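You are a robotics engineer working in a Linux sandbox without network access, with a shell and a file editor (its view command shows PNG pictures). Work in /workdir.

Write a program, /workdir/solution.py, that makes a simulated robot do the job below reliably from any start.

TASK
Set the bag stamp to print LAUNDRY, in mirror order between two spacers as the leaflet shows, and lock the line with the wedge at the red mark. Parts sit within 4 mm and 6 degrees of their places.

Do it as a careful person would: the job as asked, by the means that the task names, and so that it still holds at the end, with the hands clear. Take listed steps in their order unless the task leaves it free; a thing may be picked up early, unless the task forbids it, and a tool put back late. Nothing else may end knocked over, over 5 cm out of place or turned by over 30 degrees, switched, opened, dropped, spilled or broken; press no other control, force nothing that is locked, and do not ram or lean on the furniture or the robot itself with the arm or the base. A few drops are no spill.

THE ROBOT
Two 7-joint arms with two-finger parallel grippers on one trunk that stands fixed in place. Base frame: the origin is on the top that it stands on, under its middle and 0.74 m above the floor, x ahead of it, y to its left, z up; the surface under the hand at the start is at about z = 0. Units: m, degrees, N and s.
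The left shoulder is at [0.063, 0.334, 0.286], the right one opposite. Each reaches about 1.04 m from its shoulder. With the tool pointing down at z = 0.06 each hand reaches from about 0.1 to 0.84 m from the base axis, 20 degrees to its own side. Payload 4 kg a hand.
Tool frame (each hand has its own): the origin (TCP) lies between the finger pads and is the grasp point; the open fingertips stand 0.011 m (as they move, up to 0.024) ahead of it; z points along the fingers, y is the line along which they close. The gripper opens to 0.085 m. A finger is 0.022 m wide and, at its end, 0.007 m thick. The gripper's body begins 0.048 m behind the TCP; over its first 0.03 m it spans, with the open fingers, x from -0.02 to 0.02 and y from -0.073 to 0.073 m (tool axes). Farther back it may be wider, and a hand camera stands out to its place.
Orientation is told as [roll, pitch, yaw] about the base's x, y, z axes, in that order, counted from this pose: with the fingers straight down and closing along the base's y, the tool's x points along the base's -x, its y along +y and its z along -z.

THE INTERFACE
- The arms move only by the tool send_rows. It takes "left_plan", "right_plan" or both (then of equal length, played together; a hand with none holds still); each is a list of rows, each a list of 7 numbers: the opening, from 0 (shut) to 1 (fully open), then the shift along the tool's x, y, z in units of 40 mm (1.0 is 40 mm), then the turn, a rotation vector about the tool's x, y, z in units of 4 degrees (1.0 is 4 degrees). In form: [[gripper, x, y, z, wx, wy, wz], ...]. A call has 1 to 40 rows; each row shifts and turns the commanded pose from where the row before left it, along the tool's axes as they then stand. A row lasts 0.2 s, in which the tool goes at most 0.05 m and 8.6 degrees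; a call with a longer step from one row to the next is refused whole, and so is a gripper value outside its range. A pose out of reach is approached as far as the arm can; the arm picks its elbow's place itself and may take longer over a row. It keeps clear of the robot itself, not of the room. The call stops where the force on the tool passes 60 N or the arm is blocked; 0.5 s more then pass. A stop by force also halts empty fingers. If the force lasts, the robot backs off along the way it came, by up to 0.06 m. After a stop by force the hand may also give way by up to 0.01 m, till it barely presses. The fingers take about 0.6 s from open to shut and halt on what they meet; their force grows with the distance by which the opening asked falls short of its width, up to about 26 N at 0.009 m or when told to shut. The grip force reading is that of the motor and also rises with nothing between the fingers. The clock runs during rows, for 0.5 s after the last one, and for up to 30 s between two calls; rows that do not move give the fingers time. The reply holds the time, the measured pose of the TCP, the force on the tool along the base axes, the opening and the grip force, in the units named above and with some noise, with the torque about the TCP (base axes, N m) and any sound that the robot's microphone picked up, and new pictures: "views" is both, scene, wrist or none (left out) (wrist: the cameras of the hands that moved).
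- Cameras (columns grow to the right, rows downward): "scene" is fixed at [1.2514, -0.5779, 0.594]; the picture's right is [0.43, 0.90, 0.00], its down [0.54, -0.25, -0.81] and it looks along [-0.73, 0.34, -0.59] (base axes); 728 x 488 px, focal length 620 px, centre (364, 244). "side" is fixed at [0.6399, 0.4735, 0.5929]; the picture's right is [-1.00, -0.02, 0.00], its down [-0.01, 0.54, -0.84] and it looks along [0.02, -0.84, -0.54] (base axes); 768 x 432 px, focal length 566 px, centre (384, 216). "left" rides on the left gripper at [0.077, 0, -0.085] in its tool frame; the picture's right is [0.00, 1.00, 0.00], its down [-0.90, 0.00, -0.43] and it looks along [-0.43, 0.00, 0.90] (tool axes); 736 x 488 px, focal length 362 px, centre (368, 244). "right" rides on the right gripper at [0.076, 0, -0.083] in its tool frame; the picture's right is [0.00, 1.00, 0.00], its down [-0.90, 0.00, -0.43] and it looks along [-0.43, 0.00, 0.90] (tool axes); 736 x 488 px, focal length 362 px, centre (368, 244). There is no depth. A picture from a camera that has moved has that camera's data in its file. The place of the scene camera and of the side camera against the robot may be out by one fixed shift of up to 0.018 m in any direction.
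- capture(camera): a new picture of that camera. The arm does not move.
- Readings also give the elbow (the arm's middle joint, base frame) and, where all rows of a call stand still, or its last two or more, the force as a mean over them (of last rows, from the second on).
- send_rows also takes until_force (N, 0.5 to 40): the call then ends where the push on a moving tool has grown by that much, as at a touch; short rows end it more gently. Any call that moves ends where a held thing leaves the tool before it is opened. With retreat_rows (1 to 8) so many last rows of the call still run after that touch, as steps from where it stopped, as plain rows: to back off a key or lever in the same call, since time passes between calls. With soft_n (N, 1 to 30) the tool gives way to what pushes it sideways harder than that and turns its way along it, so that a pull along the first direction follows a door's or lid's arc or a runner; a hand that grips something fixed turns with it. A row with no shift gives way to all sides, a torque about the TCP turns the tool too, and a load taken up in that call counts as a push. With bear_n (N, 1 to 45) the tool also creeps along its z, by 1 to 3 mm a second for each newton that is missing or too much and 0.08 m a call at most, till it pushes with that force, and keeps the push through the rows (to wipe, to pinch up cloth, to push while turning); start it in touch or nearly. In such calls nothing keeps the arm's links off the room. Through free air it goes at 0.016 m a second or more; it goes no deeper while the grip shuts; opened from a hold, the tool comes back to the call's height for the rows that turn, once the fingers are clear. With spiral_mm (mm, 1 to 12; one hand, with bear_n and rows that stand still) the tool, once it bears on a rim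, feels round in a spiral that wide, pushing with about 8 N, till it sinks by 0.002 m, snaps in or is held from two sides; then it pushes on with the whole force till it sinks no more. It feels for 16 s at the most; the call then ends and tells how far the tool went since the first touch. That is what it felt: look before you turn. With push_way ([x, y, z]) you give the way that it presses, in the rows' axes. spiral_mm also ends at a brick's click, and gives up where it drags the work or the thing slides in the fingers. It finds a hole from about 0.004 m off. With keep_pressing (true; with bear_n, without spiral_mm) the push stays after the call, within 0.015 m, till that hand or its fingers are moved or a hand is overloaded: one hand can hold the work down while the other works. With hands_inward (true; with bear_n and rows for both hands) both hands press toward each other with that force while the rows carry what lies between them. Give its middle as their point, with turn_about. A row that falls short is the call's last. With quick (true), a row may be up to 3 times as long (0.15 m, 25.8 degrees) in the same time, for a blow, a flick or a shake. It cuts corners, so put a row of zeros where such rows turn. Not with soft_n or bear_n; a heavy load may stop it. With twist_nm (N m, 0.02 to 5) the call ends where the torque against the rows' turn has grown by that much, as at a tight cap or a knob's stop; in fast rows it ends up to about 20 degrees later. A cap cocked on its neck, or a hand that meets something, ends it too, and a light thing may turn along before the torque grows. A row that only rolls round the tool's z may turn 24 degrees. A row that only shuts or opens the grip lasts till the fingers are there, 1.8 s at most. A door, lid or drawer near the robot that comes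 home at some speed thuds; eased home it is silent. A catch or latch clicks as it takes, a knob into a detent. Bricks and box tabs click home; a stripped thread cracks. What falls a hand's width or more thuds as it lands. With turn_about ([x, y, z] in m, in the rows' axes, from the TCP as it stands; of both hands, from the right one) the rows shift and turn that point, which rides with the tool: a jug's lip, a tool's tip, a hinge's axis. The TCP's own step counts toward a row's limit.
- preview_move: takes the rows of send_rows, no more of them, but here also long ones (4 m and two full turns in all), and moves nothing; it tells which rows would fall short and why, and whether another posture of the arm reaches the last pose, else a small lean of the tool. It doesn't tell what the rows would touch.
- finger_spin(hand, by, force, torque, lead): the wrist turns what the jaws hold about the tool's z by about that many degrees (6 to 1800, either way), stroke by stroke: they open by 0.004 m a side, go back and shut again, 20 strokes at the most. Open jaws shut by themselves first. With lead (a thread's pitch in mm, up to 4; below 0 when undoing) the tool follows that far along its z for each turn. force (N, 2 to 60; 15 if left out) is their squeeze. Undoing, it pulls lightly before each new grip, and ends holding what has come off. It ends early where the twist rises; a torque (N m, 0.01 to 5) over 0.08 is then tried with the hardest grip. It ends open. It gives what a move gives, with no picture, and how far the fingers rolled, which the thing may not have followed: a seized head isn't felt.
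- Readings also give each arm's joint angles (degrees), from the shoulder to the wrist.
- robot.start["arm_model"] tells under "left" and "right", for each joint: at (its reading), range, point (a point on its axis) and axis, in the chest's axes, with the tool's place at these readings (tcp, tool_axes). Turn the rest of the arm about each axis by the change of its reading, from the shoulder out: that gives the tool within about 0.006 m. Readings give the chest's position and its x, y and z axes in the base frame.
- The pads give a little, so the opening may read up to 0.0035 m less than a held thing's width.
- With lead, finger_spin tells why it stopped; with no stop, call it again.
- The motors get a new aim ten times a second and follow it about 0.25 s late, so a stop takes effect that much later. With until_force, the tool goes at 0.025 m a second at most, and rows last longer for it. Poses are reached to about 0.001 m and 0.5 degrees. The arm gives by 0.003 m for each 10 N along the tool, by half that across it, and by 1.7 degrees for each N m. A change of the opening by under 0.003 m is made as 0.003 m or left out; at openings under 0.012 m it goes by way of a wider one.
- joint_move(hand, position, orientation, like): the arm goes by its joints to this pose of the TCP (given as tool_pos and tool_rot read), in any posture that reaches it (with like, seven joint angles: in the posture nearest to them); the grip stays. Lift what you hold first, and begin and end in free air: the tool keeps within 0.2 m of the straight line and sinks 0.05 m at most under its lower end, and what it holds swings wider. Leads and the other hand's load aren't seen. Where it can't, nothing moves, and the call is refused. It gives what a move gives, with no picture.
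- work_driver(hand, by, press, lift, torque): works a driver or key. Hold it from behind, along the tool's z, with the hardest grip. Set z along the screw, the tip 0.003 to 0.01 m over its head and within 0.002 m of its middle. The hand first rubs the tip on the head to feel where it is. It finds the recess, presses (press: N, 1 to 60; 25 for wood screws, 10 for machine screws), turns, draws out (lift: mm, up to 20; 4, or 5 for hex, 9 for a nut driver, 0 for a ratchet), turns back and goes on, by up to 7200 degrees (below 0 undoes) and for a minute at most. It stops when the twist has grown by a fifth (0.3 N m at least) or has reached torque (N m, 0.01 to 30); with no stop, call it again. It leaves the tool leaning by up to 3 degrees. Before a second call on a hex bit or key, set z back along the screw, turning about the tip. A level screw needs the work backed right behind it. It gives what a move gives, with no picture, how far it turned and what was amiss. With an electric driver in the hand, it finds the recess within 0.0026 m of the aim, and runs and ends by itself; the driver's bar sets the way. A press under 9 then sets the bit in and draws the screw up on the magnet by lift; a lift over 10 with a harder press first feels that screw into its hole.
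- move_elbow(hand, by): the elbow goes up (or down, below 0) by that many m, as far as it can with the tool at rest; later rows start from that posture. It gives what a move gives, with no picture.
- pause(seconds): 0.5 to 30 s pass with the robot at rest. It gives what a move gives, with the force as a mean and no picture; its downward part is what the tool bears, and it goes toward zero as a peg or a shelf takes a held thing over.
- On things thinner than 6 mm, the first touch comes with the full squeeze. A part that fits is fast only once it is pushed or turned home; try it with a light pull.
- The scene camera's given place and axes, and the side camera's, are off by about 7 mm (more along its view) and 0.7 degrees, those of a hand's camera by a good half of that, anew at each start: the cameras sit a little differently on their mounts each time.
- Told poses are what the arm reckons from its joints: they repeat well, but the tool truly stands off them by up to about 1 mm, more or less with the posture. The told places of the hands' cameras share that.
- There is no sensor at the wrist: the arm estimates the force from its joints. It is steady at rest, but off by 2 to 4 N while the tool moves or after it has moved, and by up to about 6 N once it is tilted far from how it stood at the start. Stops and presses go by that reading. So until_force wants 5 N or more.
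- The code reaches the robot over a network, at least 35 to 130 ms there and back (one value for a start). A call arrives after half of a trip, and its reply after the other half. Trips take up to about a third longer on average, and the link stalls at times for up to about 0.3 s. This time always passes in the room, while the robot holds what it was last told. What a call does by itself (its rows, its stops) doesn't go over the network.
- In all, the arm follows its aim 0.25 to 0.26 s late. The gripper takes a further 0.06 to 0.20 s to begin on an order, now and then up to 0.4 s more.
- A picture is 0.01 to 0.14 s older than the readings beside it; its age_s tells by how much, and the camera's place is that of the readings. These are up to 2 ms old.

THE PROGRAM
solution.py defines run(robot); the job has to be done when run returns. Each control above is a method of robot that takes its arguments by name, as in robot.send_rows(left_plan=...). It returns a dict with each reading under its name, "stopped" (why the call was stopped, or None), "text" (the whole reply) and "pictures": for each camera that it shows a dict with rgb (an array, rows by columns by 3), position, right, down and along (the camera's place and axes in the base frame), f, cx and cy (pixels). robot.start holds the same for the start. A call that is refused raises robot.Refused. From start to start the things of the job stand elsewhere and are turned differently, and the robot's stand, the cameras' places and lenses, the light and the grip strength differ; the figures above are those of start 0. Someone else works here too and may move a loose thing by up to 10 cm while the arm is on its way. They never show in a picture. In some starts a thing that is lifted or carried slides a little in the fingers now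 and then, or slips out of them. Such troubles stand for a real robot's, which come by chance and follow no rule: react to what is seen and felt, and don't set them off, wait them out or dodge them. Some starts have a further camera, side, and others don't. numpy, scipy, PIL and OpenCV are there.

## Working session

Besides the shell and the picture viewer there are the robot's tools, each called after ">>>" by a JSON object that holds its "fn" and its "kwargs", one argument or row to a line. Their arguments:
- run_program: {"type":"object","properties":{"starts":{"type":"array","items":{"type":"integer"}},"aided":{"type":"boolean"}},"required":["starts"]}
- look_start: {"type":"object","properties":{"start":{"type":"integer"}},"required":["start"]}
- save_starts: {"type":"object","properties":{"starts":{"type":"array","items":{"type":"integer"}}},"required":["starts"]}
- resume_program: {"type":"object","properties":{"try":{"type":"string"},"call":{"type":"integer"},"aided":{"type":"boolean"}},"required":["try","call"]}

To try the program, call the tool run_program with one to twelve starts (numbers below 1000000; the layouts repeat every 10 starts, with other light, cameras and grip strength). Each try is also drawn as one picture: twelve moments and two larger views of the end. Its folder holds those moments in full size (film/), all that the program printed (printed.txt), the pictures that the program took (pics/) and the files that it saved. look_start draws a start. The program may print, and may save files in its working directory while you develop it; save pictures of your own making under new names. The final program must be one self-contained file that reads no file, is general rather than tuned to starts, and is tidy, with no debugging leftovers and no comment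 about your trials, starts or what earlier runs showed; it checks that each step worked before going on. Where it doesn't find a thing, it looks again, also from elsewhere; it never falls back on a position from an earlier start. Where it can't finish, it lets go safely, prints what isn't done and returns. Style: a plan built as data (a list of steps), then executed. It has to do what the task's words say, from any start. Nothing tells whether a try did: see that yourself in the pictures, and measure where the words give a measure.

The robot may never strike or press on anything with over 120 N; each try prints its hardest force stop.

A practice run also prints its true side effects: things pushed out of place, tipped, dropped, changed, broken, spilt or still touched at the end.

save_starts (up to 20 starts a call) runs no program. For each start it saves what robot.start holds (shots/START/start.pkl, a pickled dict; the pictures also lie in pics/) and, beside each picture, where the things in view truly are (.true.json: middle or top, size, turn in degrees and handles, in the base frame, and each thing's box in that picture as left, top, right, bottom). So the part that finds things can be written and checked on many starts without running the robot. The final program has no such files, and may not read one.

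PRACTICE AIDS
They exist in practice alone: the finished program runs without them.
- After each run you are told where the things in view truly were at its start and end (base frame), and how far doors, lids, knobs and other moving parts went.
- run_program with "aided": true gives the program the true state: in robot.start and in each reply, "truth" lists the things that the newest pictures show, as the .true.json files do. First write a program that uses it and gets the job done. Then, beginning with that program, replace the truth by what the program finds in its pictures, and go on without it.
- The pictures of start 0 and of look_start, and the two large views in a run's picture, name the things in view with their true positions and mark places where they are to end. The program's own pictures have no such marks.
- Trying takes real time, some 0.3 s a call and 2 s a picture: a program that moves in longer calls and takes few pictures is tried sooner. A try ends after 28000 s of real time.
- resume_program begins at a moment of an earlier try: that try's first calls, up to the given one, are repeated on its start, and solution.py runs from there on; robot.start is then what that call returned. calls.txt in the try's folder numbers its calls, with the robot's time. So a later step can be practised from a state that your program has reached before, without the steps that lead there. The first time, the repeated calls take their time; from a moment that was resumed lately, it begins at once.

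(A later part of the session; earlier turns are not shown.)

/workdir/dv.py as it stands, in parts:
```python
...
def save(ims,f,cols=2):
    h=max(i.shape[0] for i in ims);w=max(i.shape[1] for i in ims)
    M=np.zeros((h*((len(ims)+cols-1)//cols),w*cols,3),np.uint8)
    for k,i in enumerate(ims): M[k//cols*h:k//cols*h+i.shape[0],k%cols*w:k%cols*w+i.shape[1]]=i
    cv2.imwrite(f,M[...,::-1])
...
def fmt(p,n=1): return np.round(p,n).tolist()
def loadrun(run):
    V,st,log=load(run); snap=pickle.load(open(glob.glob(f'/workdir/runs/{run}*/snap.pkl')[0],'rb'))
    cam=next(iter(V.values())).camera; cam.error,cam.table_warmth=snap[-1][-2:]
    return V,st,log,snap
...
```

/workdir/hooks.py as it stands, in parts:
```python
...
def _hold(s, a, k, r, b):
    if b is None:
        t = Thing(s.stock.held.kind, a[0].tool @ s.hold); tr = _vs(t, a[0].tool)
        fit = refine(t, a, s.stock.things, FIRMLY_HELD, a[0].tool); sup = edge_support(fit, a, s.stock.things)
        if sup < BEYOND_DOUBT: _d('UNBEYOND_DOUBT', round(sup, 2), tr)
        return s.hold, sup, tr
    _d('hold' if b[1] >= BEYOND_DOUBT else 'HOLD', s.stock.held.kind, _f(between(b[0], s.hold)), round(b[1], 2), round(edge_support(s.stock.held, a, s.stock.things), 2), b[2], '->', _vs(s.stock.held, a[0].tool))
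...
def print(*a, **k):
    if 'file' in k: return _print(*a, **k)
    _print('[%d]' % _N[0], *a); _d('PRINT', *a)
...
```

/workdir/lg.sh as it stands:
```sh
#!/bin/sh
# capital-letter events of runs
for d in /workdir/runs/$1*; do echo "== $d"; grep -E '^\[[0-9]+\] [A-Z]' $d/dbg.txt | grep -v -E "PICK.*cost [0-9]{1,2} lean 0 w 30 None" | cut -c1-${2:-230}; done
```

>>> {"fn": "run_program", "kwargs": {
  "starts": [111,114,128,129],
  "aided": true
}}

```text
start 111: the program ran to its end; ended at 1165 s after 727 calls; force stops 0; side effects: type l is still touched; type a is still touched; picture: runs/016_start111/film.png
truly, at the start (base frame, m): stamp chase middle [0.505, -0.309, 0.011], turned 113.0 degrees; spacer block middle [0.611, -0.165, 0.011], turned 62.0 degrees; letter y block middle [0.345, -0.208, 0.014], turned -121.0 degrees; letter r block middle [0.815, -0.471, 0.014], turned -31.0 degrees; letter d block middle [0.565, -0.099, 0.014], turned 168.0 degrees; letter n block middle [0.763, -0.333, 0.014], turned -26.0 degrees; letter u block middle [0.617, -0.232, 0.014], turned 16.0 degrees; letter a block middle [0.707, -0.391, 0.014], turned 24.0 degrees; letter l block middle [0.688, -0.497, 0.014], turned -16.0 degrees; spacer block middle [0.595, -0.438, 0.011], turned 4.0 degrees; locking wedge middle [0.415, -0.133, 0.012], turned 153.0 degrees; leaflet middle [0.355, -0.564, 0.133], turned 135.0 degrees; letter p block middle [0.496, -0.149, 0.014], turned 135.0 degrees; leaflet middle [0.219, -0.743, 0.133], turned -45.0 degrees; letter t block middle [0.657, -0.31, 0.014], turned -45.0 degrees; letter v block middle [0.734, -0.281, 0.014], turned 135.0 degrees
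truly, at the end (base frame, m): stamp chase middle [0.505, -0.309, 0.011], turned 113.0 degrees; spacer block middle [0.541, -0.391, 0.021], turned -67.0 degrees; letter y block middle [0.533, -0.372, 0.024], turned 113.0 degrees; letter r block middle [0.524, -0.351, 0.024], turned 113.0 degrees; letter d block middle [0.58, -0.474, 0.014], turned 120.0 degrees; letter n block middle [0.591, -0.27, 0.014], turned 142.0 degrees; letter u block middle [0.489, -0.27, 0.024], turned 113.0 degrees; letter a block middle [0.622, -0.7, 0.052], turned -170.0 degrees; letter l block middle [0.601, -0.704, 0.055], turned -170.0 degrees; spacer block middle [0.642, -0.222, 0.011], turned 55.0 degrees; locking wedge middle [0.415, -0.133, 0.012], turned 153.0 degrees; leaflet middle [0.355, -0.564, 0.133], turned 135.0 degrees; linen napkin middle [0.87, -0.799, 0.16], its own corners [[0.743, -0.808, 0.16], [0.879, -0.926, 0.16], [0.997, -0.79, 0.16], [0.861, -0.672, 0.16]], 100% lying open; leaflet middle [0.219, -0.743, 0.133], turned -45.0 degrees; letter t block middle [0.657, -0.31, 0.014], turned -45.0 degrees; teal t-shirt middle [0.126, 0.14, 0.025], its own corners (two of the hem, then the upper outer ends) [[0.145, 0.192, 0.006], [0.127, 0.133, 0.005], [0.059, 0.161, 0.004], [0.238, 0.09, 0.005]], the middle of its top edge [0.119, 0.083, 0.005], 22% lying open
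[38] Looking again: the spacer is not where it was.
[88] Looking again: injected drop.
[110] Looking again: the hand was stopped on its way, or lost what it held.
[195] Looking again: the Y met something above the chase.
[233] Looking again: the spacer does not sit in its place.
[340] Looking again: injected drop.
[512] Looking again: the spacer met something above the chase.
[550] Looking again: the D does not sit in its place.
[607] Looking again: the fingers met something beside the N.
[627] Looking again: the fingers met something beside the N.
[667] Looking again: something lies where the L was to be set down.
[671] Looking again: something lies where the L was to be set down.
[675] Looking again: something lies where the L was to be set down.
[679] Looking again: something lies where the L was to be set down.
[683] Looking again: something lies where the L was to be set down.
[687] Looking again: something lies where the L was to be set down.
[687] Stopped: 10 attempts did not work. Not done: set the spacer, set the wedge, lock the line.

start 114: the program ran to its end; ended at 858 s after 564 calls; force stops 0; side effects: none; picture: runs/016_start114/film.png
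truly, at the start (base frame, m): stamp chase middle [0.487, -0.291, 0.011], turned -58.0 degrees; spacer block middle [0.621, -0.133, 0.011], turned -34.0 degrees; letter y block middle [0.679, -0.441, 0.014], turned -25.0 degrees; letter r block middle [0.773, -0.248, 0.014], turned -138.0 degrees; letter d block middle [0.519, -0.077, 0.014], turned 85.0 degrees; letter n block middle [0.643, -0.396, 0.014], turned 45.0 degrees; letter u block middle [0.376, -0.182, 0.014], turned 63.0 degrees; letter a block middle [0.697, -0.383, 0.014], turned 26.0 degrees; letter l block middle [0.767, -0.412, 0.014], turned 96.0 degrees; spacer block middle [0.349, -0.131, 0.011], turned -4.0 degrees; locking wedge middle [0.579, -0.414, 0.012], turned 7.0 degrees; leaflet middle [0.376, -0.5, 0.133], turned 139.0 degrees; letter p block middle [0.496, -0.149, 0.014], turned 135.0 degrees; letter t block middle [0.657, -0.31, 0.014], turned -45.0 degrees; teal t-shirt middle [0.126, 0.14, 0.025], its own corners (two of the hem, then the upper outer ends) [[0.145, 0.192, 0.006], [0.127, 0.133, 0.005], [0.059, 0.161, 0.004], [0.238, 0.09, 0.005]], the middle of its top edge [0.119, 0.083, 0.005], 22% lying open; leaflet middle [0.218, -0.743, 0.133], turned -45.0 degrees
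truly, at the end (base frame, m): stamp chase middle [0.487, -0.29, 0.011], turned -58.0 degrees; spacer block middle [0.528, -0.356, 0.021], turned 122.0 degrees; letter y block middle [0.45, -0.23, 0.024], turned -58.0 degrees; letter r block middle [0.462, -0.25, 0.024], turned -58.0 degrees; letter d block middle [0.472, -0.267, 0.024], turned -58.0 degrees; letter n block middle [0.484, -0.286, 0.024], turned 122.0 degrees; letter u block middle [0.496, -0.305, 0.024], turned -58.0 degrees; letter a block middle [0.508, -0.325, 0.024], turned -58.0 degrees; letter l block middle [0.519, -0.342, 0.024], turned -58.0 degrees; spacer block middle [0.439, -0.214, 0.021], turned -58.0 degrees; locking wedge middle [0.534, -0.368, 0.022], turned 121.0 degrees; letter p block middle [0.496, -0.149, 0.014], turned 135.0 degrees; letter t block middle [0.657, -0.31, 0.014], turned -45.0 degrees; leaflet middle [0.374, -0.504, 0.133], turned 139.0 degrees; letter v block middle [0.734, -0.281, 0.014], turned 135.0 degrees; teal t-shirt middle [0.126, 0.14, 0.025], its own corners (two of the hem, then the upper outer ends) [[0.145, 0.192, 0.006], [0.127, 0.133, 0.005], [0.059, 0.161, 0.004], [0.238, 0.09, 0.005]], the middle of its top edge [0.119, 0.083, 0.005], 22% lying open
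[62] Looking again: the hand was stopped on its way, or lost what it held.
[180] Looking again: the hand was stopped on its way, or lost what it held.
[208] Looking again: the chase is not where it was.
[212] Looking again: something lies where the N was to be set down.
[322] Looking again: injected drop.
[372] Looking again: injected drop.
[453] Looking again: injected drop.
[561] The stamp is set to print LAUNDRY and locked.

start 128: the program ran to its end; ended at 1925 s after 930 calls; force stops 0; side effects: type t tipped; type t was pushed out of place; picture: runs/016_start128/film.png
truly, at the start (base frame, m): stamp chase middle [0.509, -0.321, 0.011], turned 152.0 degrees; spacer block middle [0.546, -0.16, 0.011], turned -82.0 degrees; letter y block middle [0.595, -0.261, 0.014], turned 103.0 degrees; letter r block middle [0.753, -0.368, 0.014], turned -114.0 degrees; letter d block middle [0.396, -0.097, 0.014], turned -69.0 degrees; letter n block middle [0.63, -0.42, 0.014], turned -75.0 degrees; letter u block middle [0.51, -0.007, 0.014], turned -143.0 degrees; letter a block middle [0.361, -0.181, 0.014], turned -48.0 degrees; letter l block middle [0.878, -0.432, 0.014], turned 177.0 degrees; spacer block middle [0.701, -0.338, 0.011], turned 97.0 degrees; locking wedge middle [0.615, -0.109, 0.012], turned -50.0 degrees; leaflet middle [0.392, -0.529, 0.133], turned 147.0 degrees; letter p block middle [0.496, -0.149, 0.014], turned 135.0 degrees; letter t block middle [0.657, -0.31, 0.014], turned -45.0 degrees; teal t-shirt middle [0.126, 0.14, 0.025], its own corners (two of the hem, then the upper outer ends) [[0.145, 0.192, 0.006], [0.127, 0.133, 0.005], [0.059, 0.161, 0.004], [0.238, 0.09, 0.005]], the middle of its top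 edge [0.119, 0.083, 0.005], 22% lying open; letter v block middle [0.734, -0.281, 0.014], turned 135.0 degrees
truly, at the end (base frame, m): stamp chase middle [0.509, -0.321, 0.011], turned 152.0 degrees; spacer block middle [0.589, -0.363, 0.021], turned 152.0 degrees; letter y block middle [0.572, -0.353, 0.024], turned 152.0 degrees; letter r block middle [0.552, -0.343, 0.024], turned 152.0 degrees; letter d block middle [0.534, -0.333, 0.024], turned 152.0 degrees; letter n block middle [0.514, -0.323, 0.024], turned -28.0 degrees; letter u block middle [0.495, -0.312, 0.024], turned 152.0 degrees; letter a block middle [0.474, -0.302, 0.024], turned 152.0 degrees; letter l block middle [0.455, -0.292, 0.024], turned 152.0 degrees; spacer block middle [0.673, -0.4, 0.011], turned 104.0 degrees; locking wedge middle [0.615, -0.109, 0.012], turned -50.0 degrees; letter v block middle [0.734, -0.281, 0.014], turned 135.0 degrees; letter t block middle [0.672, -0.398, 0.036], turned -72.0 degrees; letter p block middle [0.496, -0.149, 0.014], turned 135.0 degrees; teal t-shirt middle [0.126, 0.14, 0.025], its own corners (two of the hem, then the upper outer ends) [[0.145, 0.192, 0.006], [0.127, 0.133, 0.005], [0.059, 0.161, 0.004], [0.238, 0.09, 0.005]], the middle of its top edge [0.119, 0.083, 0.005], 22% lying open
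[44] Looking again: injected drop.
[68] Looking again: something lies where the spacer was to be set down.
[119] Looking again: injected drop.
[262] Looking again: injected drop.
[400] Looking again: injected drop.
[489] Looking again: the spacer is nowhere to be seen.
[529] Looking again: the spacer is not where it was.
[587] Looking again: the spacer is nowhere to be seen.
[644] Looking again: the spacer is nowhere to be seen.
[700] Looking again: the spacer is nowhere to be seen.
[757] Looking again: the spacer is nowhere to be seen.
[814] Looking again: the spacer is nowhere to be seen.
[870] Looking again: the spacer is nowhere to be seen.
[927] Looking again: the spacer is nowhere to be seen.
[927] Stopped: 10 attempts did not work. Not done: set the spacer, set the wedge, lock the line.

start 129: the program ran to its end; ended at 884 s after 553 calls; force stops 0; side effects: none; picture: runs/016_start129/film.png
truly, at the start (base frame, m): stamp chase middle [0.506, -0.294, 0.011], turned 135.0 degrees; spacer block middle [0.416, -0.128, 0.011], turned 0.0 degrees; letter y block middle [0.632, -0.435, 0.014], turned -67.0 degrees; letter r block middle [0.666, -0.383, 0.014], turned -167.0 degrees; letter d block middle [0.473, -0.102, 0.014], turned 58.0 degrees; letter n block middle [0.757, -0.343, 0.014], turned -76.0 degrees; letter u block middle [0.347, -0.134, 0.014], turned -11.0 degrees; letter a block middle [0.601, -0.274, 0.014], turned 166.0 degrees; letter l block middle [0.656, -0.179, 0.014], turned -3.0 degrees; spacer block middle [0.475, -0.023, 0.011], turned 33.0 degrees; locking wedge middle [0.614, -0.2, 0.012], turned 32.0 degrees; leaflet middle [0.395, -0.493, 0.133], turned 143.0 degrees; letter t block middle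 [0.657, -0.31, 0.014], turned -45.0 degrees; letter p block middle [0.496, -0.149, 0.014], turned 135.0 degrees; letter v block middle [0.734, -0.281, 0.014], turned 135.0 degrees
truly, at the end (base frame, m): stamp chase middle [0.506, -0.294, 0.011], turned 135.0 degrees; spacer block middle [0.452, -0.239, 0.021], turned 135.0 degrees; letter y block middle [0.556, -0.344, 0.024], turned 135.0 degrees; letter r block middle [0.54, -0.328, 0.024], turned 135.0 degrees; letter d block middle [0.526, -0.314, 0.024], turned 135.0 degrees; letter n block middle [0.51, -0.298, 0.024], turned 135.0 degrees; letter u block middle [0.495, -0.282, 0.024], turned 135.0 degrees; letter a block middle [0.478, -0.266, 0.024], turned 135.0 degrees; letter l block middle [0.463, -0.251, 0.024], turned 135.0 degrees; spacer block middle [0.569, -0.358, 0.021], turned -45.0 degrees; locking wedge middle [0.443, -0.229, 0.022], turned 135.0 degrees; letter t block middle [0.657, -0.31, 0.014], turned -45.0 degrees; letter p block middle [0.496, -0.149, 0.014], turned 135.0 degrees; leaflet middle [0.397, -0.492, 0.133], turned 143.0 degrees; letter v block middle [0.734, -0.281, 0.014], turned 135.0 degrees; teal t-shirt middle [0.126, 0.14, 0.025], its own corners (two of the hem, then the upper outer ends) [[0.145, 0.192, 0.006], [0.127, 0.133, 0.005], [0.059, 0.161, 0.004], [0.238, 0.09, 0.005]], the middle of its top edge [0.119, 0.083, 0.005], 22% lying open
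[44] Looking again: the chase is not where it was.
[177] Looking again: injected drop.
[257] Looking again: injected drop.
[338] Looking again: injected drop.
[447] Looking again: injected drop.
[550] The stamp is set to print LAUNDRY and locked.
```

```bash
cd /workdir; ./lg.sh 016_start111 330 | grep -v -E "UNBEY|HOLD" | tail -62
```

```text
[564] CONBEYOND_DOUBT D False [0.0, 0.0, 0.0, 0.0, 0.0, 0.0] 0.04 TRUE-est [-7.5, 5.1, 10.5] tilt 0/0
[564] TAKE 4 missing ['chase', 'D', 'N', 'U', 'A', 'L'] new [] cpu 7
[585] CONBEYOND_DOUBT D False [0.0, 0.0, 0.0, 0.0, 0.0, 0.0] 0.05 TRUE-est [1.0, -4.8, 10.5] tilt 0/0
[585] CONBEYOND_DOUBT U False [0.0, 0.0, 0.0, 0.0, 0.0, 0.0] 0.07 TRUE-est [1.7, -6.4, 10.5] tilt 0/0
[585] CONBEYOND_DOUBT N False [0.0, 0.0, 0.0, 0.0, 0.0, 0.0] 0.05 TRUE-est [1.9, -6.0, 10.5] tilt 0/0
[585] CONBEYOND_DOUBT D False [0.0, 0.0, 0.0, 0.0, 0.0, 0.0] 0.12 TRUE-est [1.7, 0.1, 10.5] tilt 0/0
[585] CONBEYOND_DOUBT A False [0.0, 0.0, 0.0, 0.0, 0.0, 0.0] 0.09 TRUE-est [2.9, -2.3, 10.5] tilt 0/0
[585] CONBEYOND_DOUBT N False [0.0, 0.0, 0.0, 0.0, 0.0, 0.0] 0.13 TRUE-est [2.7, -0.9, 10.5] tilt 0/0
[585] CONBEYOND_DOUBT U False [0.0, 0.0, 0.0, 0.0, 0.0, 0.0] 0.03 TRUE-est [2.6, -1.3, 10.5] tilt 0/0
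[585] CONBEYOND_DOUBT L False [0.0, 0.0, 0.0, 0.0, 0.0, 0.0] 0.2 TRUE-est [2.7, -2.5, 10.5] tilt 0/0
[585] CONBEYOND_DOUBT L False [0.0, 0.0, 0.0, 0.0, 0.0, 0.0] 0.29 TRUE-est [1.9, 2.0, 10.5] tilt 0/0
[585] CONBEYOND_DOUBT L False [0.0, 0.0, 0.0, 0.0, 0.0, 0.0] 0.1 TRUE-est [0.2, 6.2, 10.5] tilt 0/0
[585] CONBEYOND_DOUBT U False [0.0, 0.0, 0.0, 0.0, 0.0, 0.0] 0.07 TRUE-est [0.1, 7.4, 10.5] tilt 0/0
[585] CONBEYOND_DOUBT A False [0.0, 0.0, 0.0, 0.0, 0.0, 0.0] 0.07 TRUE-est [0.5, 6.5, 10.5] tilt 0/0
[585] CONBEYOND_DOUBT L False [0.0, 0.0, 0.0, 0.0, 0.0, 0.0] 0.26 TRUE-est [2.5, 1.3, 10.5] tilt 0/0
[585] CONBEYOND_DOUBT U False [0.0, 0.0, 0.0, 0.0, 0.0, 0.0] 0.04 TRUE-est [2.3, 2.7, 10.5] tilt 0/0
[585] CONBEYOND_DOUBT D False [0.0, 0.0, 0.0, 0.0, 0.0, 0.0] -0.01 TRUE-est [1.4, 4.5, 10.5] tilt 0/0
[585] CONBEYOND_DOUBT A False [0.0, 0.0, 0.0, 0.0, 0.0, 0.0] 0.16 TRUE-est [2.7, 1.6, 10.5] tilt 0/0
[585] CONBEYOND_DOUBT N False [0.0, 0.0, 0.0, 0.0, 0.0, 0.0] 0.01 TRUE-est [2.5, 3.2, 10.5] tilt 0/0
[585] CONBEYOND_DOUBT D False [0.0, 0.0, 0.0, 0.0, 0.0, 0.0] 0.13 TRUE-est [1.7, -0.5, 10.5] tilt 0/0
[585] TAKE 6 missing ['U', 'A', 'L'] new [('D', [513.0, -325.0, 22.0], 1, 0.88, 'TRUE-est [-1.2, 0.0, 0.8] tilt 0/1'), ('N', [499.0, -291.0, 22.0], 2, 0.84, 'TRUE-est [-0.9, -0.1, 1.0] tilt 0/2')] cpu 178
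[585] PICK D [513.0, -325.0, 22.0] tilt 1 cost 61 lean 0 w 30 ([580.0, -475.0, 0.0], 0) [278.0, 0.0, 36.0, -67.0]
[602] PICK N [499.0, -291.0, 22.0] tilt 2 cost 51 lean 0 w 23 ([592.0, -270.0, 0.0], 0) [291.0, -1.0, 33.0, 17.0]
[607] FEEL [-0.8, -0.8, -24.2, 0.0, -0.0, 0.1] [-0.2, -1.6, 1.8]
[607] PRINT Looking again: the fingers met something beside the N.
[622] CONBEYOND_DOUBT U False [0.0, 0.0, 0.0, 0.0, 0.0, 0.0] 0.04 TRUE-est [-5.7, -6.4, 10.5] tilt 0/0
[622] CONBEYOND_DOUBT L False [0.0, 0.0, 0.0, 0.0, 0.0, 0.0] 0.2 TRUE-est [-4.6, -9.1, 10.5] tilt 0/0
[622] CONBEYOND_DOUBT N False [0.0, 0.0, 0.0, 0.0, 0.0, 0.0] 0.03 TRUE-est [-6.0, -5.1, 10.5] tilt 0/0
[622] CONBEYOND_DOUBT N False [0.0, 0.0, 0.0, 0.0, 0.0, 0.0] 0.07 TRUE-est [3.8, -4.8, 10.5] tilt 0/0
[622] CONBEYOND_DOUBT A False [0.0, 0.0, 0.0, 0.0, 0.0, 0.0] 0.06 TRUE-est [4.5, -6.8, 10.5] tilt 0/0
[622] CONBEYOND_DOUBT U False [0.0, 0.0, 0.0, 0.0, 0.0, 0.0] 0.04 TRUE-est [3.7, -6.2, 10.5] tilt 0/0
[622] CONBEYOND_DOUBT L False [0.0, 0.0, 0.0, 0.0, 0.0, 0.0] 0.07 TRUE-est [4.6, -8.8, 10.5] tilt 0/0
[622] CONBEYOND_DOUBT L False [0.0, 0.0, 0.0, 0.0, 0.0, 0.0] 0.04 TRUE-est [4.5, 0.7, 10.5] tilt 0/0
[622] CONBEYOND_DOUBT A False [0.0, 0.0, 0.0, 0.0, 0.0, 0.0] 0.05 TRUE-est [4.8, 3.0, 10.5] tilt 0/0
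[622] CONBEYOND_DOUBT N False [0.0, 0.0, 0.0, 0.0, 0.0, 0.0] 0.03 TRUE-est [3.5, 4.8, 10.5] tilt 0/0
[622] CONBEYOND_DOUBT U False [0.0, 0.0, 0.0, 0.0, 0.0, 0.0] 0.04 TRUE-est [3.4, 3.3, 10.5] tilt 0/0
[622] CONBEYOND_DOUBT L False [0.0, 0.0, 0.0, 0.0, 0.0, 0.0] 0.03 TRUE-est [-4.6, 1.2, 10.5] tilt 0/0
[622] CONBEYOND_DOUBT U False [0.0, 0.0, 0.0, 0.0, 0.0, 0.0] 0.06 TRUE-est [-5.5, 3.7, 10.5] tilt 0/0
[622] CONBEYOND_DOUBT A False [0.0, 0.0, 0.0, 0.0, 0.0, 0.0] 0.09 TRUE-est [-4.3, 3.4, 10.5] tilt 0/0
[622] CONBEYOND_DOUBT N False [0.0, 0.0, 0.0, 0.0, 0.0, 0.0] 0.06 TRUE-est [-5.1, 5.0, 10.5] tilt 0/0
[622] TAKE 4 missing ['U'] new [('N', [499.0, -291.0, 22.0], 1, 0.85, 'TRUE-est [-1.0, 0.2, 0.8] tilt 0/1'), ('A', [481.0, -249.0, 22.0], 1, 0.9, 'TRUE-est [-1.3, 0.6, 0.9] tilt 0/1'), ('L', [473.0, -229.0, 22.0], 1, 0.91, 'TRUE-est [-1.2, 0.1, 0.9] tilt 0/1')] cpu 77
[622] PICK N [499.0, -291.0, 22.0] tilt 1 cost 53 lean 10 w 23 ([592.0, -270.0, 0.0], 0) [239.0, -5.0, 49.0, 12.0]
[627] FEEL [-3.1, 0.6, -25.4, 0.1, -0.1, 0.1] [-1.8, -1.5, 3.7]
[627] PRINT Looking again: the fingers met something beside the N.
[641] CONBEYOND_DOUBT N False [0.0, 0.0, 0.0, 0.0, 0.0, 0.0] 0.05 TRUE-est [-5.7, 5.0, 10.5] tilt 0/0
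[641] CONBEYOND_DOUBT U False [0.0, 0.0, 0.0, 0.0, 0.0, 0.0] 0.06 TRUE-est [-6.1, 3.6, 10.5] tilt 0/0
[641] CONBEYOND_DOUBT N False [0.0, 0.0, 0.0, 0.0, 0.0, 0.0] 0.02 TRUE-est [3.6, 5.1, 10.5] tilt 0/0
[641] CONBEYOND_DOUBT U False [0.0, 0.0, 0.0, 0.0, 0.0, 0.0] 0.03 TRUE-est [3.3, 3.6, 10.5] tilt 0/0
[641] CONBEYOND_DOUBT N False [0.0, 0.0, 0.0, 0.0, 0.0, 0.0] 0.06 TRUE-est [3.9, -4.5, 10.5] tilt 0/0
[641] CONBEYOND_DOUBT U False [0.0, 0.0, 0.0, 0.0, 0.0, 0.0] 0.02 TRUE-est [3.7, -5.9, 10.5] tilt 0/0
[641] CONBEYOND_DOUBT N False [0.0, 0.0, 0.0, 0.0, 0.0, 0.0] 0.03 TRUE-est [-5.8, -5.5, 10.5] tilt 0/0
[641] CONBEYOND_DOUBT U False [0.0, 0.0, 0.0, 0.0, 0.0, 0.0] 0.03 TRUE-est [-5.8, -6.8, 10.5] tilt 0/0
[641] TAKE 4 missing [] new [('N', [499.0, -291.0, 22.0], 1, 0.94, 'TRUE-est [-1.2, 0.1, 0.6] tilt 0/1'), ('U', [490.0, -270.0, 22.0], 1, 0.94, 'TRUE-est [-1.3, -0.1, 0.6] tilt 0/1')] cpu 15
[641] PICK N [499.0, -291.0, 22.0] tilt 1 cost 59 lean 0 w 30 ([592.0, -270.0, 0.0], 0) [289.0, 0.0, 34.0, -72.0]
[657] PICK L [473.0, -229.0, 22.0] tilt 2 cost 60 lean 0 w 30 ([515.0, -62.0, 0.0], 0) [304.0, 0.0, 33.0, -81.0]
[667] PRINT Looking again: something lies where the L was to be set down.
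[671] PRINT Looking again: something lies where the L was to be set down.
[675] PRINT Looking again: something lies where the L was to be set down.
[679] PRINT Looking again: something lies where the L was to be set down.
[683] PRINT Looking again: something lies where the L was to be set down.
[687] PRINT Looking again: something lies where the L was to be set down.
[687] PRINT Stopped: 10 attempts did not work. Not done: set the spacer, set the wedge, lock the line.
```

```bash
cd /workdir; ./lg.sh 016_start128 300 | grep -v -E "UNBEY|HOLD" | head -60
```

```text
== /workdir/runs/016_start128
[22] TAKE 6 missing [] new [('spacer', [701.0, -339.0, 11.0], 0, 0.86, 'TRUE-est [-0.0, 0.5, 0.0] tilt 0/0'), ('spacer', [546.0, -161.0, 11.0], 0, 0.84, 'TRUE-est [-0.0, 0.6, 0.0] tilt 0/0'), ('wedge', [615.0, -110.0, 12.0], 0, 0.94, 'TRUE-est [0.4, 0.9, 0.0] tilt 0/0')] cpu 13
[34] TAKE 4 missing [] new [] cpu 0
[40] INJECT plan [np.int64(8), np.int64(1), np.int64(5), np.int64(0)]
[42] INJECT drop spacer t 0.93 lean 0 in chase frame [-87.0, -5.0, 79.0]
[44] PRINT Looking again: injected drop.
[58] TAKE 4 missing [] new [('spacer', [575.0, -354.0, 22.0], 89, 0.96, 'TRUE-est [-0.6, 0.8, -0.0] tilt 90/89')] cpu 4
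[58] PICK spacer [575.0, -354.0, 22.0] tilt 89 cost 235 lean 20 w 22 ([671.0, -212.0, 7.0], 90) [260.0, 35.0, 35.0, 106.0]
[67] STOPPED stopped in row 1 (right hand): the held thing left the tool; the comma
[68] PRINT Looking again: something lies where the spacer was to be set down.
[83] TAKE 4 missing [] new [('spacer', [673.0, -219.0, 7.0], 90, 0.84, 'TRUE-est [0.4, 0.4, 0.0] tilt 90/90')] cpu 3
[117] INJECT drop Y t 0.94 lean 0 in chase frame [-66.0, -6.0, 79.0]
[119] PRINT Looking again: injected drop.
[133] TAKE 4 missing [] new [('Y', [567.0, -346.0, 28.0], 35, 0.95, 'TRUE-est [-0.3, -0.1, -0.0] tilt 35/35')] cpu 6
[133] PICK Y [567.0, -346.0, 28.0] tilt 35 cost 77 lean 10 w 25 ([650.0, -500.0, 0.0], 0) [238.0, 15.0, 40.0, -93.0]
[148] FEEL [1.5, -0.5, -4.6, 0.1, 0.1, -0.3] [-1.9, -0.5, 1.4]
[162] TAKE 4 missing [] new [('Y', [651.0, -499.0, 12.0], 0, 0.97, 'TRUE-est [-0.1, 0.5, 0.5] tilt 0/0')] cpu 0
[260] INJECT drop U t 0.97 lean -43 in chase frame [26.0, -7.0, 89.0]
[262] PRINT Looking again: injected drop.
[276] TAKE 4 missing [] new [('U', [476.0, -299.0, 28.0], 36, 0.87, 'TRUE-est [-0.4, 0.7, -0.3] tilt 36/36')] cpu 6
[276] PICK U [476.0, -299.0, 28.0] tilt 36 cost 57 lean 20 w 22 ([605.0, -470.0, 0.0], 0) [339.0, 42.0, 31.0, -58.0]
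[304] TAKE 4 missing [] new [('U', [605.0, -470.0, 13.0], 0, 0.97, 'TRUE-est [-0.3, -0.0, 0.5] tilt 0/0')] cpu 0
[352] PICK L [877.0, -433.0, 12.0] tilt 0 cost 60 lean 30 w 30 ([607.0, -470.0, 0.0], 0) [72.0, 5.0, 31.0, 8.0]
[390] PICK spacer [673.0, -219.0, 7.0] tilt 90 cost 87 lean 40 w 30 ([672.0, -402.0, 22.0], 180) [112.0, 44.0, 66.0, -56.0]
[398] INJECT drop spacer t 0.88 lean -32 in chase frame [-164.0, -35.0, 82.0]
[400] PRINT Looking again: injected drop.
[414] TAKE 4 missing [] new [('spacer', [677.0, -328.0, 7.0], 90, 0.92, 'TRUE-est [-0.2, 0.6, 0.0] tilt 90/90')] cpu 5
[417] PICK spacer [677.0, -328.0, 7.0] tilt 90 cost 104 lean 40 w 30 ([672.0, -400.0, 0.0], 0) [265.0, -89.0, 32.0, -137.0]
[432] FEEL [-3.3, 0.5, -3.3, 0.1, -0.0, -0.2] [-0.1, 1.3, 1.7]
[447] CONBEYOND_DOUBT T False [0.0, 0.0, 0.0, 0.0, 0.0, 0.0] 0.0 TRUE-est [15.0, -87.4, 22.5] tilt 90/0
[447] TAKE 4 missing ['spacer'] new [] cpu 22
[466] TAKE 6 missing ['spacer'] new [] cpu 51
[489] TAKE 7 missing ['spacer'] new [] cpu 54
[489] PRINT Looking again: the spacer is nowhere to be seen.
[504] TAKE 4 missing ['spacer'] new [] cpu 25
[523] TAKE 6 missing [] new [('spacer', [596.0, -555.0, 11.0], 0, 0.56, 'TRUE-est [77.3, 154.8, 0.0] tilt 180/0')] cpu 48
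[526] PICK spacer [596.0, -555.0, 11.0] tilt 0 cost 75 lean 10 w 14 ([605.0, -470.0, 0.0], 0) [208.0, -4.0, 33.0, -16.0]
[529] CONBEYOND_DOUBT spacer False [0.0, 0.0, 0.0, 0.0, 0.0, 0.0] 0.23 TRUE-est [77.3, 154.8, 0.0] tilt 180/0
[529] PRINT Looking again: the spacer is not where it was.
[544] TAKE 4 missing ['spacer'] new [] cpu 27
[564] CONBEYOND_DOUBT T False [0.0, 0.0, 0.0, 0.0, 0.0, 0.0] 0.07 TRUE-est [-0.8, 0.1, 22.5] tilt 90/0
[564] TAKE 6 missing ['spacer'] new [] cpu 45
[587] TAKE 7 missing ['spacer'] new [] cpu 50
[587] PRINT Looking again: the spacer is nowhere to be seen.
[602] TAKE 4 missing ['spacer'] new [] cpu 19
[621] TAKE 6 missing ['spacer'] new [] cpu 41
[644] TAKE 7 missing ['spacer'] new [] cpu 44
[644] PRINT Looking again: the spacer is nowhere to be seen.
[658] TAKE 4 missing ['spacer'] new [] cpu 15
[677] TAKE 6 missing ['spacer'] new [] cpu 36
[700] TAKE 7 missing ['spacer'] new [] cpu 48
[700] PRINT Looking again: the spacer is nowhere to be seen.
[715] TAKE 4 missing ['spacer'] new [] cpu 21
[734] CONBEYOND_DOUBT T False [0.0, 0.0, 0.0, 0.0, 0.0, 0.0] 0.08 TRUE-est [-0.6, 0.1, 22.5] tilt 90/0
[734] TAKE 6 missing ['spacer'] new [] cpu 50
[757] TAKE 7 missing ['spacer'] new [] cpu 52
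[757] PRINT Looking again: the spacer is nowhere to be seen.
[772] TAKE 4 missing ['spacer'] new [] cpu 24
[791] CONBEYOND_DOUBT T False [0.0, 0.0, 0.0, 0.0, 0.0, 0.0] 0.07 TRUE-est [-0.7, 0.0, 22.5] tilt 90/0
[791] TAKE 6 missing ['spacer'] new [] cpu 43
```

```bash
cd /workdir; sed -i 's/CONBEYOND_DOUBT/CONFIRM/; s/UNBEYOND_DOUBT/UNFIRM/' hooks.py; ./lg.sh 016_start111 330 | grep -v -E "UNBEY|HOLD|CONBEY" | head -42; grep -E "^\[(50[0-9]|51[0-9]|5[2-5][0-9])\]" runs/016_start111/dbg.txt | cut -c1-420; grep -E "^\[(4[0-4][0-9])\]" runs/016_start128/dbg.txt | cut -c1-260
```

```text
== /workdir/runs/016_start111
[22] TAKE 6 missing [] new [('spacer', [613.0, -165.0, 11.0], 0, 0.82, 'TRUE-est [-1.6, 0.4, 0.0] tilt 0/0'), ('spacer', [597.0, -439.0, 11.0], 0, 0.8, 'TRUE-est [-1.5, 0.8, 0.0] tilt 0/0'), ('wedge', [416.0, -133.0, 12.0], 0, 0.94, 'TRUE-est [-1.5, 0.1, 0.0] tilt 0/0')] cpu 19
[34] TAKE 4 missing [] new [] cpu 0
[38] PRINT Looking again: the spacer is not where it was.
[52] TAKE 4 missing [] new [('spacer', [679.0, -182.0, 11.0], 0, 0.81, 'TRUE-est [-1.6, -0.3, 0.0] tilt 0/0')] cpu 1
[61] INJECT plan [np.int64(9), np.int64(1), np.int64(9), np.int64(3)]
[86] INJECT drop Y t 0.96 lean -23 in chase frame [-59.0, 4.0, 92.0]
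[88] PRINT Looking again: injected drop.
[102] TAKE 4 missing [] new [('Y', [524.0, -350.0, 29.0], 58, 0.9, 'TRUE-est [-1.4, -0.1, -0.3] tilt 58/58')] cpu 5
[102] PICK Y [524.0, -350.0, 29.0] tilt 58 cost 61 lean 40 w 25 ([532.0, -495.0, 0.0], 0) [85.0, -15.0, 94.0, 19.0]
[110] STOPPED stopped in row 16 (right hand): the held thing left the tool; the comm
[110] PRINT Looking again: the hand was stopped on its way, or lost what it held.
[124] TAKE 4 missing [] new [('Y', [479.0, -494.0, 13.0], 90, 0.73, 'TRUE-est [-0.9, 1.1, 0.5] tilt 90/90')] cpu 23
[127] PICK Y [479.0, -494.0, 13.0] tilt 90 cost 233 lean 0 w 30 ([528.0, -483.0, 12.0], 90) [283.0, 0.0, 33.0, 66.0]
[153] TAKE 4 missing [] new [('Y', [533.0, -494.0, 13.0], 90, 0.78, 'TRUE-est [-1.2, 0.3, 0.5] tilt 90/90')] cpu 18
[153] PICK Y [533.0, -494.0, 13.0] tilt 90 cost 79 lean 40 w 30 ([635.0, -380.0, 0.0], 0) [73.0, 21.0, 93.0, -29.0]
[182] TAKE 4 missing [] new [('Y', [636.0, -379.0, 13.0], 0, 0.94, 'TRUE-est [-1.0, 0.1, 0.5] tilt 0/0')] cpu 0
[195] FEEL [-1.3, 0.6, -7.1, 0.3, -0.2, 0.2] [-0.9, 0.1, 1.5]
[195] PRINT Looking again: the Y met something above the chase.
[200] FEEL [0.1, -0.4, -10.3, 0.0, 0.1, -0.1] [-2.8, 0.4, 2.5]
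[214] TAKE 4 missing [] new [('Y', [534.0, -496.0, 12.0], 0, 0.96, 'TRUE-est [-1.2, 0.8, 0.5] tilt 0/0')] cpu 0
[226] TAKE 4 missing [] new [] cpu 1
[229] SEATED 0 of 1 spacer [-2.8, 0.2, 0.1, -0.6] 0.45 1.00
[233] SEATED 0 of 1 spacer [1.0, -0.0, -0.1, 1.1] 0.26 1.00
[233] PRINT Looking again: the spacer does not sit in its place.
[247] TAKE 4 missing [] new [('spacer', [541.0, -388.0, 21.0], 2, 0.88, 'TRUE-est [-1.6, 1.0, 0.3] tilt 0/2')] cpu 3
[247] PICK spacer [541.0, -388.0, 21.0] tilt 2 cost 3 lean 2 w 30 None [247.0, -2.0, 39.0, 117.0]
[292] PICK R [817.0, -472.0, 13.0] tilt 0 cost 56 lean 20 w 30 ([565.0, -520.0, 0.0], 0) [68.0, -11.0, 46.0, -30.0]
[338] INJECT drop D t 0.63 lean 0 in chase frame [49.0, -49.0, 79.0]
[340] PRINT Looking again: injected drop.
[354] TAKE 4 missing [] new [('D', [534.0, -241.0, 13.0], 0, 0.92, 'TRUE-est [-1.7, 0.2, 0.5] tilt 0/0')] cpu 1
[357] PICK D [534.0, -241.0, 13.0] tilt 0 cost 54 lean 10 w 21 ([515.0, -62.0, 0.0], 0) [310.0, 4.0, 19.0, 12.0]
[387] FEEL [-0.1, -0.0, -7.7, -0.2, 0.3, -0.2] [-1.6, 0.2, 2.3]
[398] PICK N [764.0, -334.0, 13.0] tilt 0 cost 52 lean 10 w 30 ([565.0, -520.0, 0.0], 0) [79.0, -6.0, 54.0, -31.0]
[512] FEEL [-0.3, 0.6, -14.3, -0.2, -3.4, -0.2] [-0.3, -1.4, 2.7]
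[512] PRINT Looking again: the spacer met something above the chase.
[517] FEEL [1.2, 0.1, -11.8, -0.0, -0.0, -0.0] [-2.4, 0.5, 1.8]
[531] TAKE 4 missing [] new [('spacer', [643.0, -222.0, 11.0], 0, 0.84, 'TRUE-est [-1.2, 0.0, 0.0] tilt 0/0')] cpu 1
[543] TAKE 4 missing [] new [] cpu 0
[546] SEATED 3 of 8 D [0.7, 0.0, -0.3, 0.3] 0.35 0.04; L [2.0, 0.1, 0.7, -0.3] 0.35 0.21
[550] SEATED 3 of 8 spacer [0.2, 0.1, 0.3, -0.1] 1.00 1.00; Y [1.8, -0.2, 0.4, 0.4] 0.99 0.98; R [1.8, -0.2, 0.2, 0.4] 0.96 0.98; D [-0.2, 0.1, -0.0, 0.4] 0.30 0.11; N [2.6, 0.4, 0.4, 0.6] 0.52 0.27; U [2.7, 0.2, 0.7, 0.4] 0.57 0.48; A [-1.2, 0.3, 0.5, 1.1] 0.31 -0.01; L [1.8, 0.3, 0.4, -0.4] 0.35 0.25
[550] PRINT Looking again: the D does not sit in its place.
[501] confirm chase True [0.1, -0.2, 0.0, -0.0, 0.0, -0.1] 0.99 
[501] seated 8 of 8 L [0.7, -0.3, -0.5, 0.2] 0.97 0.96
[501] PICK spacer [597.0, -439.0, 11.0] tilt 0 cost 1 lean 0 w 30 None [179.0, 0.0, 48.0, 15.0]
[504] confirm spacer True [-0.1, 0.1, -0.0, 0.0, 0.0, -0.0] 0.82 TRUE-est [-1.6, 0.7, 0.0] tilt 0/0
[506] feel [0.2, -0.3, 0.4, -0.1, 0.1, -0.0] [0.1, -1.6, 2.4]
[507] joints [-14.0, 50.0, -5.0, 83.0, 6.0, 48.0, 11.0] w 30.0
[511] UNBEYOND_DOUBT 0.16 TRUE-est [-0.5, -1.3, 5.7] tilt 2/0
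[511] HOLD spacer [-0.8, -0.2, -4.8, 0.0, 3.9, 0.2] 0.16 0.87 TRUE-est [-0.5, -1.3, 5.7] tilt 2/0 -> TRUE-est [-0.5, -1.5, 0.8] tilt 2/4
[511] confirm chase True [0.1, 0.4, 0.0, -0.0, 0.0, 0.0] 0.81 
[512] stop stopped in row 3 (right hand): the force on the tool changed by as muc
[512] FEEL [-0.3, 0.6, -14.3, -0.2, -3.4, -0.2] [-0.3, -1.4, 2.7]
[512] PRINT Looking again: the spacer met something above the chase.
[517] stop stopped in row 23 (right hand): the force on the tool changed by as mu
[517] FEEL [1.2, 0.1, -11.8, -0.0, -0.0, -0.0] [-2.4, 0.5, 1.8]
[531] TAKE 4 missing [] new [('spacer', [643.0, -222.0, 11.0], 0, 0.84, 'TRUE-est [-1.2, 0.0, 0.0] tilt 0/0')] cpu 1
[543] TAKE 4 missing [] new [] cpu 0
[546] confirm chase True [-0.2, 0.2, 0.0, 0.0, -0.0, -0.1] 0.95 
[546] SEATED 3 of 8 D [0.7, 0.0, -0.3, 0.3] 0.35 0.04; L [2.0, 0.1, 0.7, -0.3] 0.35 0.21
[550] SEATED 3 of 8 spacer [0.2, 0.1, 0.3, -0.1] 1.00 1.00; Y [1.8, -0.2, 0.4, 0.4] 0.99 0.98; R [1.8, -0.2, 0.2, 0.4] 0.96 0.98; D [-0.2, 0.1, -0.0, 0.4] 0.30 0.11; N [2.6, 0.4, 0.4, 0.6] 0.52 0.27; U [2.7, 0.2, 0.7, 0.4] 0.57 0.48; A [-1.2, 0.3, 0.5, 1.1] 0.31 -0.01; L [1.8, 0.3, 0.4, -0.4] 0.35 0.25
[550] PRINT Looking again: the D does not sit in its place.
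[400] PRINT Looking again: injected drop.
[414] TAKE 4 missing [] new [('spacer', [677.0, -328.0, 7.0], 90, 0.92, 'TRUE-est [-0.2, 0.6, 0.0] tilt 90/90')] cpu 5
[417] confirm chase True [0.3, 0.2, 0.0, -0.0, -0.0, -0.0] 0.99 
[417] seated 8 of 8 L [-0.1, 0.2, -0.1, 0.2] 1.00 0.95
[417] PICK spacer [677.0, -328.0, 7.0] tilt 90 cost 104 lean 40 w 30 ([672.0, -400.0, 0.0], 0) [265.0, -89.0, 32.0, -137.0]
[420] elbow 0.032 0.5391 -> 0.5702 j3 40.1 -> 17.8 tool [-0.2, -0.5, 0.2] dt 2.6
[422] confirm spacer True [0.0, -0.3, 0.3, -0.7, -0.0, 0.0] 1.0 TRUE-est [-0.1, 0.2, 0.0] tilt 90/90
[424] feel [-0.6, -0.0, -0.4, 0.1, -0.1, -0.0] [-0.7, -0.4, 1.0]
[425] joints [33.0, 54.0, 25.0, 103.0, 75.0, 14.0, -131.0] w 30.0
[430] UNBEYOND_DOUBT 0.66 TRUE-est [0.6, -0.7, 0.4] tilt 180/0
[430] HOLD spacer [1.2, -0.1, 0.8, -0.1, -7.6, 0.1] 0.66 1.0 TRUE-est [0.6, -0.7, 0.4] tilt 180/0 -> TRUE-est [0.9, -0.7, 1.0] tilt 180/8
[431] feel [0.2, 0.3, -0.2, 0.1, 0.1, -0.2] [-0.2, 1.2, 0.9]
[432] stop stopped in row 8 (right hand): the force on the tool changed by as muc
[432] FEEL [-3.3, 0.5, -3.3, 0.1, -0.0, -0.2] [-0.1, 1.3, 1.7]
[436] elbow 0.032 0.5439 -> 0.5701 j3 -42.0 -> -18.7 tool [-0.2, 0.6, -0.4] dt 1.7
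[447] CONBEYOND_DOUBT T False [0.0, 0.0, 0.0, 0.0, 0.0, 0.0] 0.0 TRUE-est [15.0, -87.4, 22.5] tilt 90/0
[447] TAKE 4 missing ['spacer'] new [] cpu 22
```

```bash
cd /workdir; cat > t_w.py <<'E'
from dv import *
V,st,log,snap=loadrun('016_start111')
ns=[n for n in V if 495<n<552]; print(ns)
for n in range(507,521):
    name,kw,r=log[n-1]
    if 't' in r: print(n,name,len(kw.get('right_plan',[])),fmt(1000*np.array(r['right_tool_pos'])),r['right_tool_rot'],r['right_grip_width'],r['right_contact_force'],(r['stopped'] or '')[:40])
for n in ns:
    T={t['name']:t for t in V[n].truth}
    print(n,[(k.split()[1],fmt(1000*np.array(t['centre']),0)) for k,t in T.items() if k.split()[1:2] in (['d'],['n'],['l'],['y'])])
save([V[n].rgb for n in (501,511,515,546)],'v/a.png')
E
python t_w.py
```

```text
[501, 504, 511, 516, 522, 525, 528, 531, 534, 537, 540, 543, 546, 550]
507 send_rows 1 [602.2, -438.0, 36.2] [0.1, 0.1, -176.2] 0.03 [0.2, -1.7, 2.7] 
508 send_rows 4 [601.6, -438.4, 80.0] [0.1, 0.1, -176.2] 0.03 [0.1, -0.5, 0.9] 
509 send_rows 15 [474.3, -230.2, 81.0] [0.1, -0.5, -67.1] 0.03 [1.1, -3.8, 5.4] 
510 send_rows 1 [474.1, -230.0, 81.0] [0.1, -0.3, -67.1] 0.03 [0.8, -3.5, 6.2] 
512 send_rows 4 [474.8, -232.2, 79.6] [0.2, 0.5, -67.0] 0.03 [-0.3, -1.4, 2.7] stopped in row 3 (right hand): the force
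513 send_rows 4 [474.7, -231.9, 122.4] [0.3, 0.6, -67.2] 0.03 [-1.4, -0.2, 1.3] 
514 send_rows 10 [645.0, -218.8, 83.8] [0.1, 3.8, -124.8] 0.03 [-0.7, -0.9, -1.0] 
515 send_rows 1 [644.8, -219.2, 84.2] [0.2, 3.8, -124.7] 0.03 [0.1, -1.4, -0.8] 
517 send_rows 27 [645.1, -218.6, 43.0] [0.1, 3.8, -124.7] 0.03 [-2.4, 0.5, 1.8] stopped in row 23 (right hand): the forc
518 send_rows 1 [645.1, -218.7, 42.9] [0.1, 3.8, -124.7] 0.0368 [-2.1, 0.6, 1.2] 
519 send_rows 3 [644.8, -219.1, 85.3] [0.1, 3.8, -124.7] 0.0368 [-1.5, -0.4, 0.8] 
520 send_rows 12 [607.8, -194.1, 129.9] [0.0, 0.0, -33.8] 0.0852 [0.5, -0.9, 0.5] 
501 [('y', [533.0, -373.0, 24.0]), ('d', [516.0, -334.0, 24.0]), ('n', [508.0, -313.0, 24.0]), ('l', [482.0, -252.0, 24.0])]
504 [('y', [533.0, -373.0, 24.0]), ('d', [516.0, -334.0, 24.0]), ('n', [508.0, -313.0, 24.0]), ('l', [482.0, -252.0, 24.0])]
511 [('y', [533.0, -372.0, 24.0]), ('d', [512.0, -325.0, 24.0]), ('n', [497.0, -290.0, 24.0]), ('l', [471.0, -227.0, 25.0])]
516 [('y', [533.0, -372.0, 24.0]), ('d', [512.0, -325.0, 24.0]), ('n', [498.0, -291.0, 24.0]), ('l', [472.0, -229.0, 24.0])]
522 [('y', [533.0, -372.0, 24.0]), ('d', [512.0, -325.0, 24.0]), ('n', [498.0, -291.0, 24.0]), ('l', [472.0, -229.0, 24.0])]
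525 [('y', [533.0, -372.0, 24.0]), ('d', [512.0, -325.0, 24.0]), ('n', [498.0, -291.0, 24.0]), ('l', [472.0, -229.0, 24.0])]
528 [('y', [533.0, -372.0, 24.0]), ('d', [512.0, -325.0, 24.0]), ('n', [498.0, -291.0, 24.0]), ('l', [472.0, -229.0, 24.0])]
531 [('y', [533.0, -372.0, 24.0]), ('d', [512.0, -325.0, 24.0]), ('n', [498.0, -291.0, 24.0]), ('l', [472.0, -229.0, 24.0])]
534 [('y', [533.0, -372.0, 24.0]), ('d', [512.0, -325.0, 24.0]), ('n', [498.0, -291.0, 24.0]), ('l', [472.0, -229.0, 24.0])]
537 [('y', [533.0, -372.0, 24.0]), ('d', [512.0, -325.0, 24.0]), ('n', [498.0, -291.0, 24.0]), ('l', [472.0, -229.0, 24.0])]
540 [('y', [533.0, -372.0, 24.0]), ('d', [512.0, -325.0, 24.0]), ('n', [498.0, -291.0, 24.0]), ('l', [472.0, -229.0, 24.0])]
543 [('y', [533.0, -372.0, 24.0]), ('d', [512.0, -325.0, 24.0]), ('n', [498.0, -291.0, 24.0]), ('l', [472.0, -229.0, 24.0])]
546 [('y', [533.0, -372.0, 24.0]), ('d', [512.0, -325.0, 24.0]), ('n', [498.0, -291.0, 24.0]), ('l', [472.0, -229.0, 24.0])]
550 [('y', [533.0, -372.0, 24.0]), ('d', [512.0, -325.0, 24.0]), ('n', [498.0, -291.0, 24.0]), ('l', [472.0, -229.0, 24.0])]Traceback (most recent call last):
  File "/workdir/t_w.py", line 10, in <module>
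    save([V[n].rgb for n in (501,511,515,546)],'v/a.png')
          ~^^^
KeyError: 515
```

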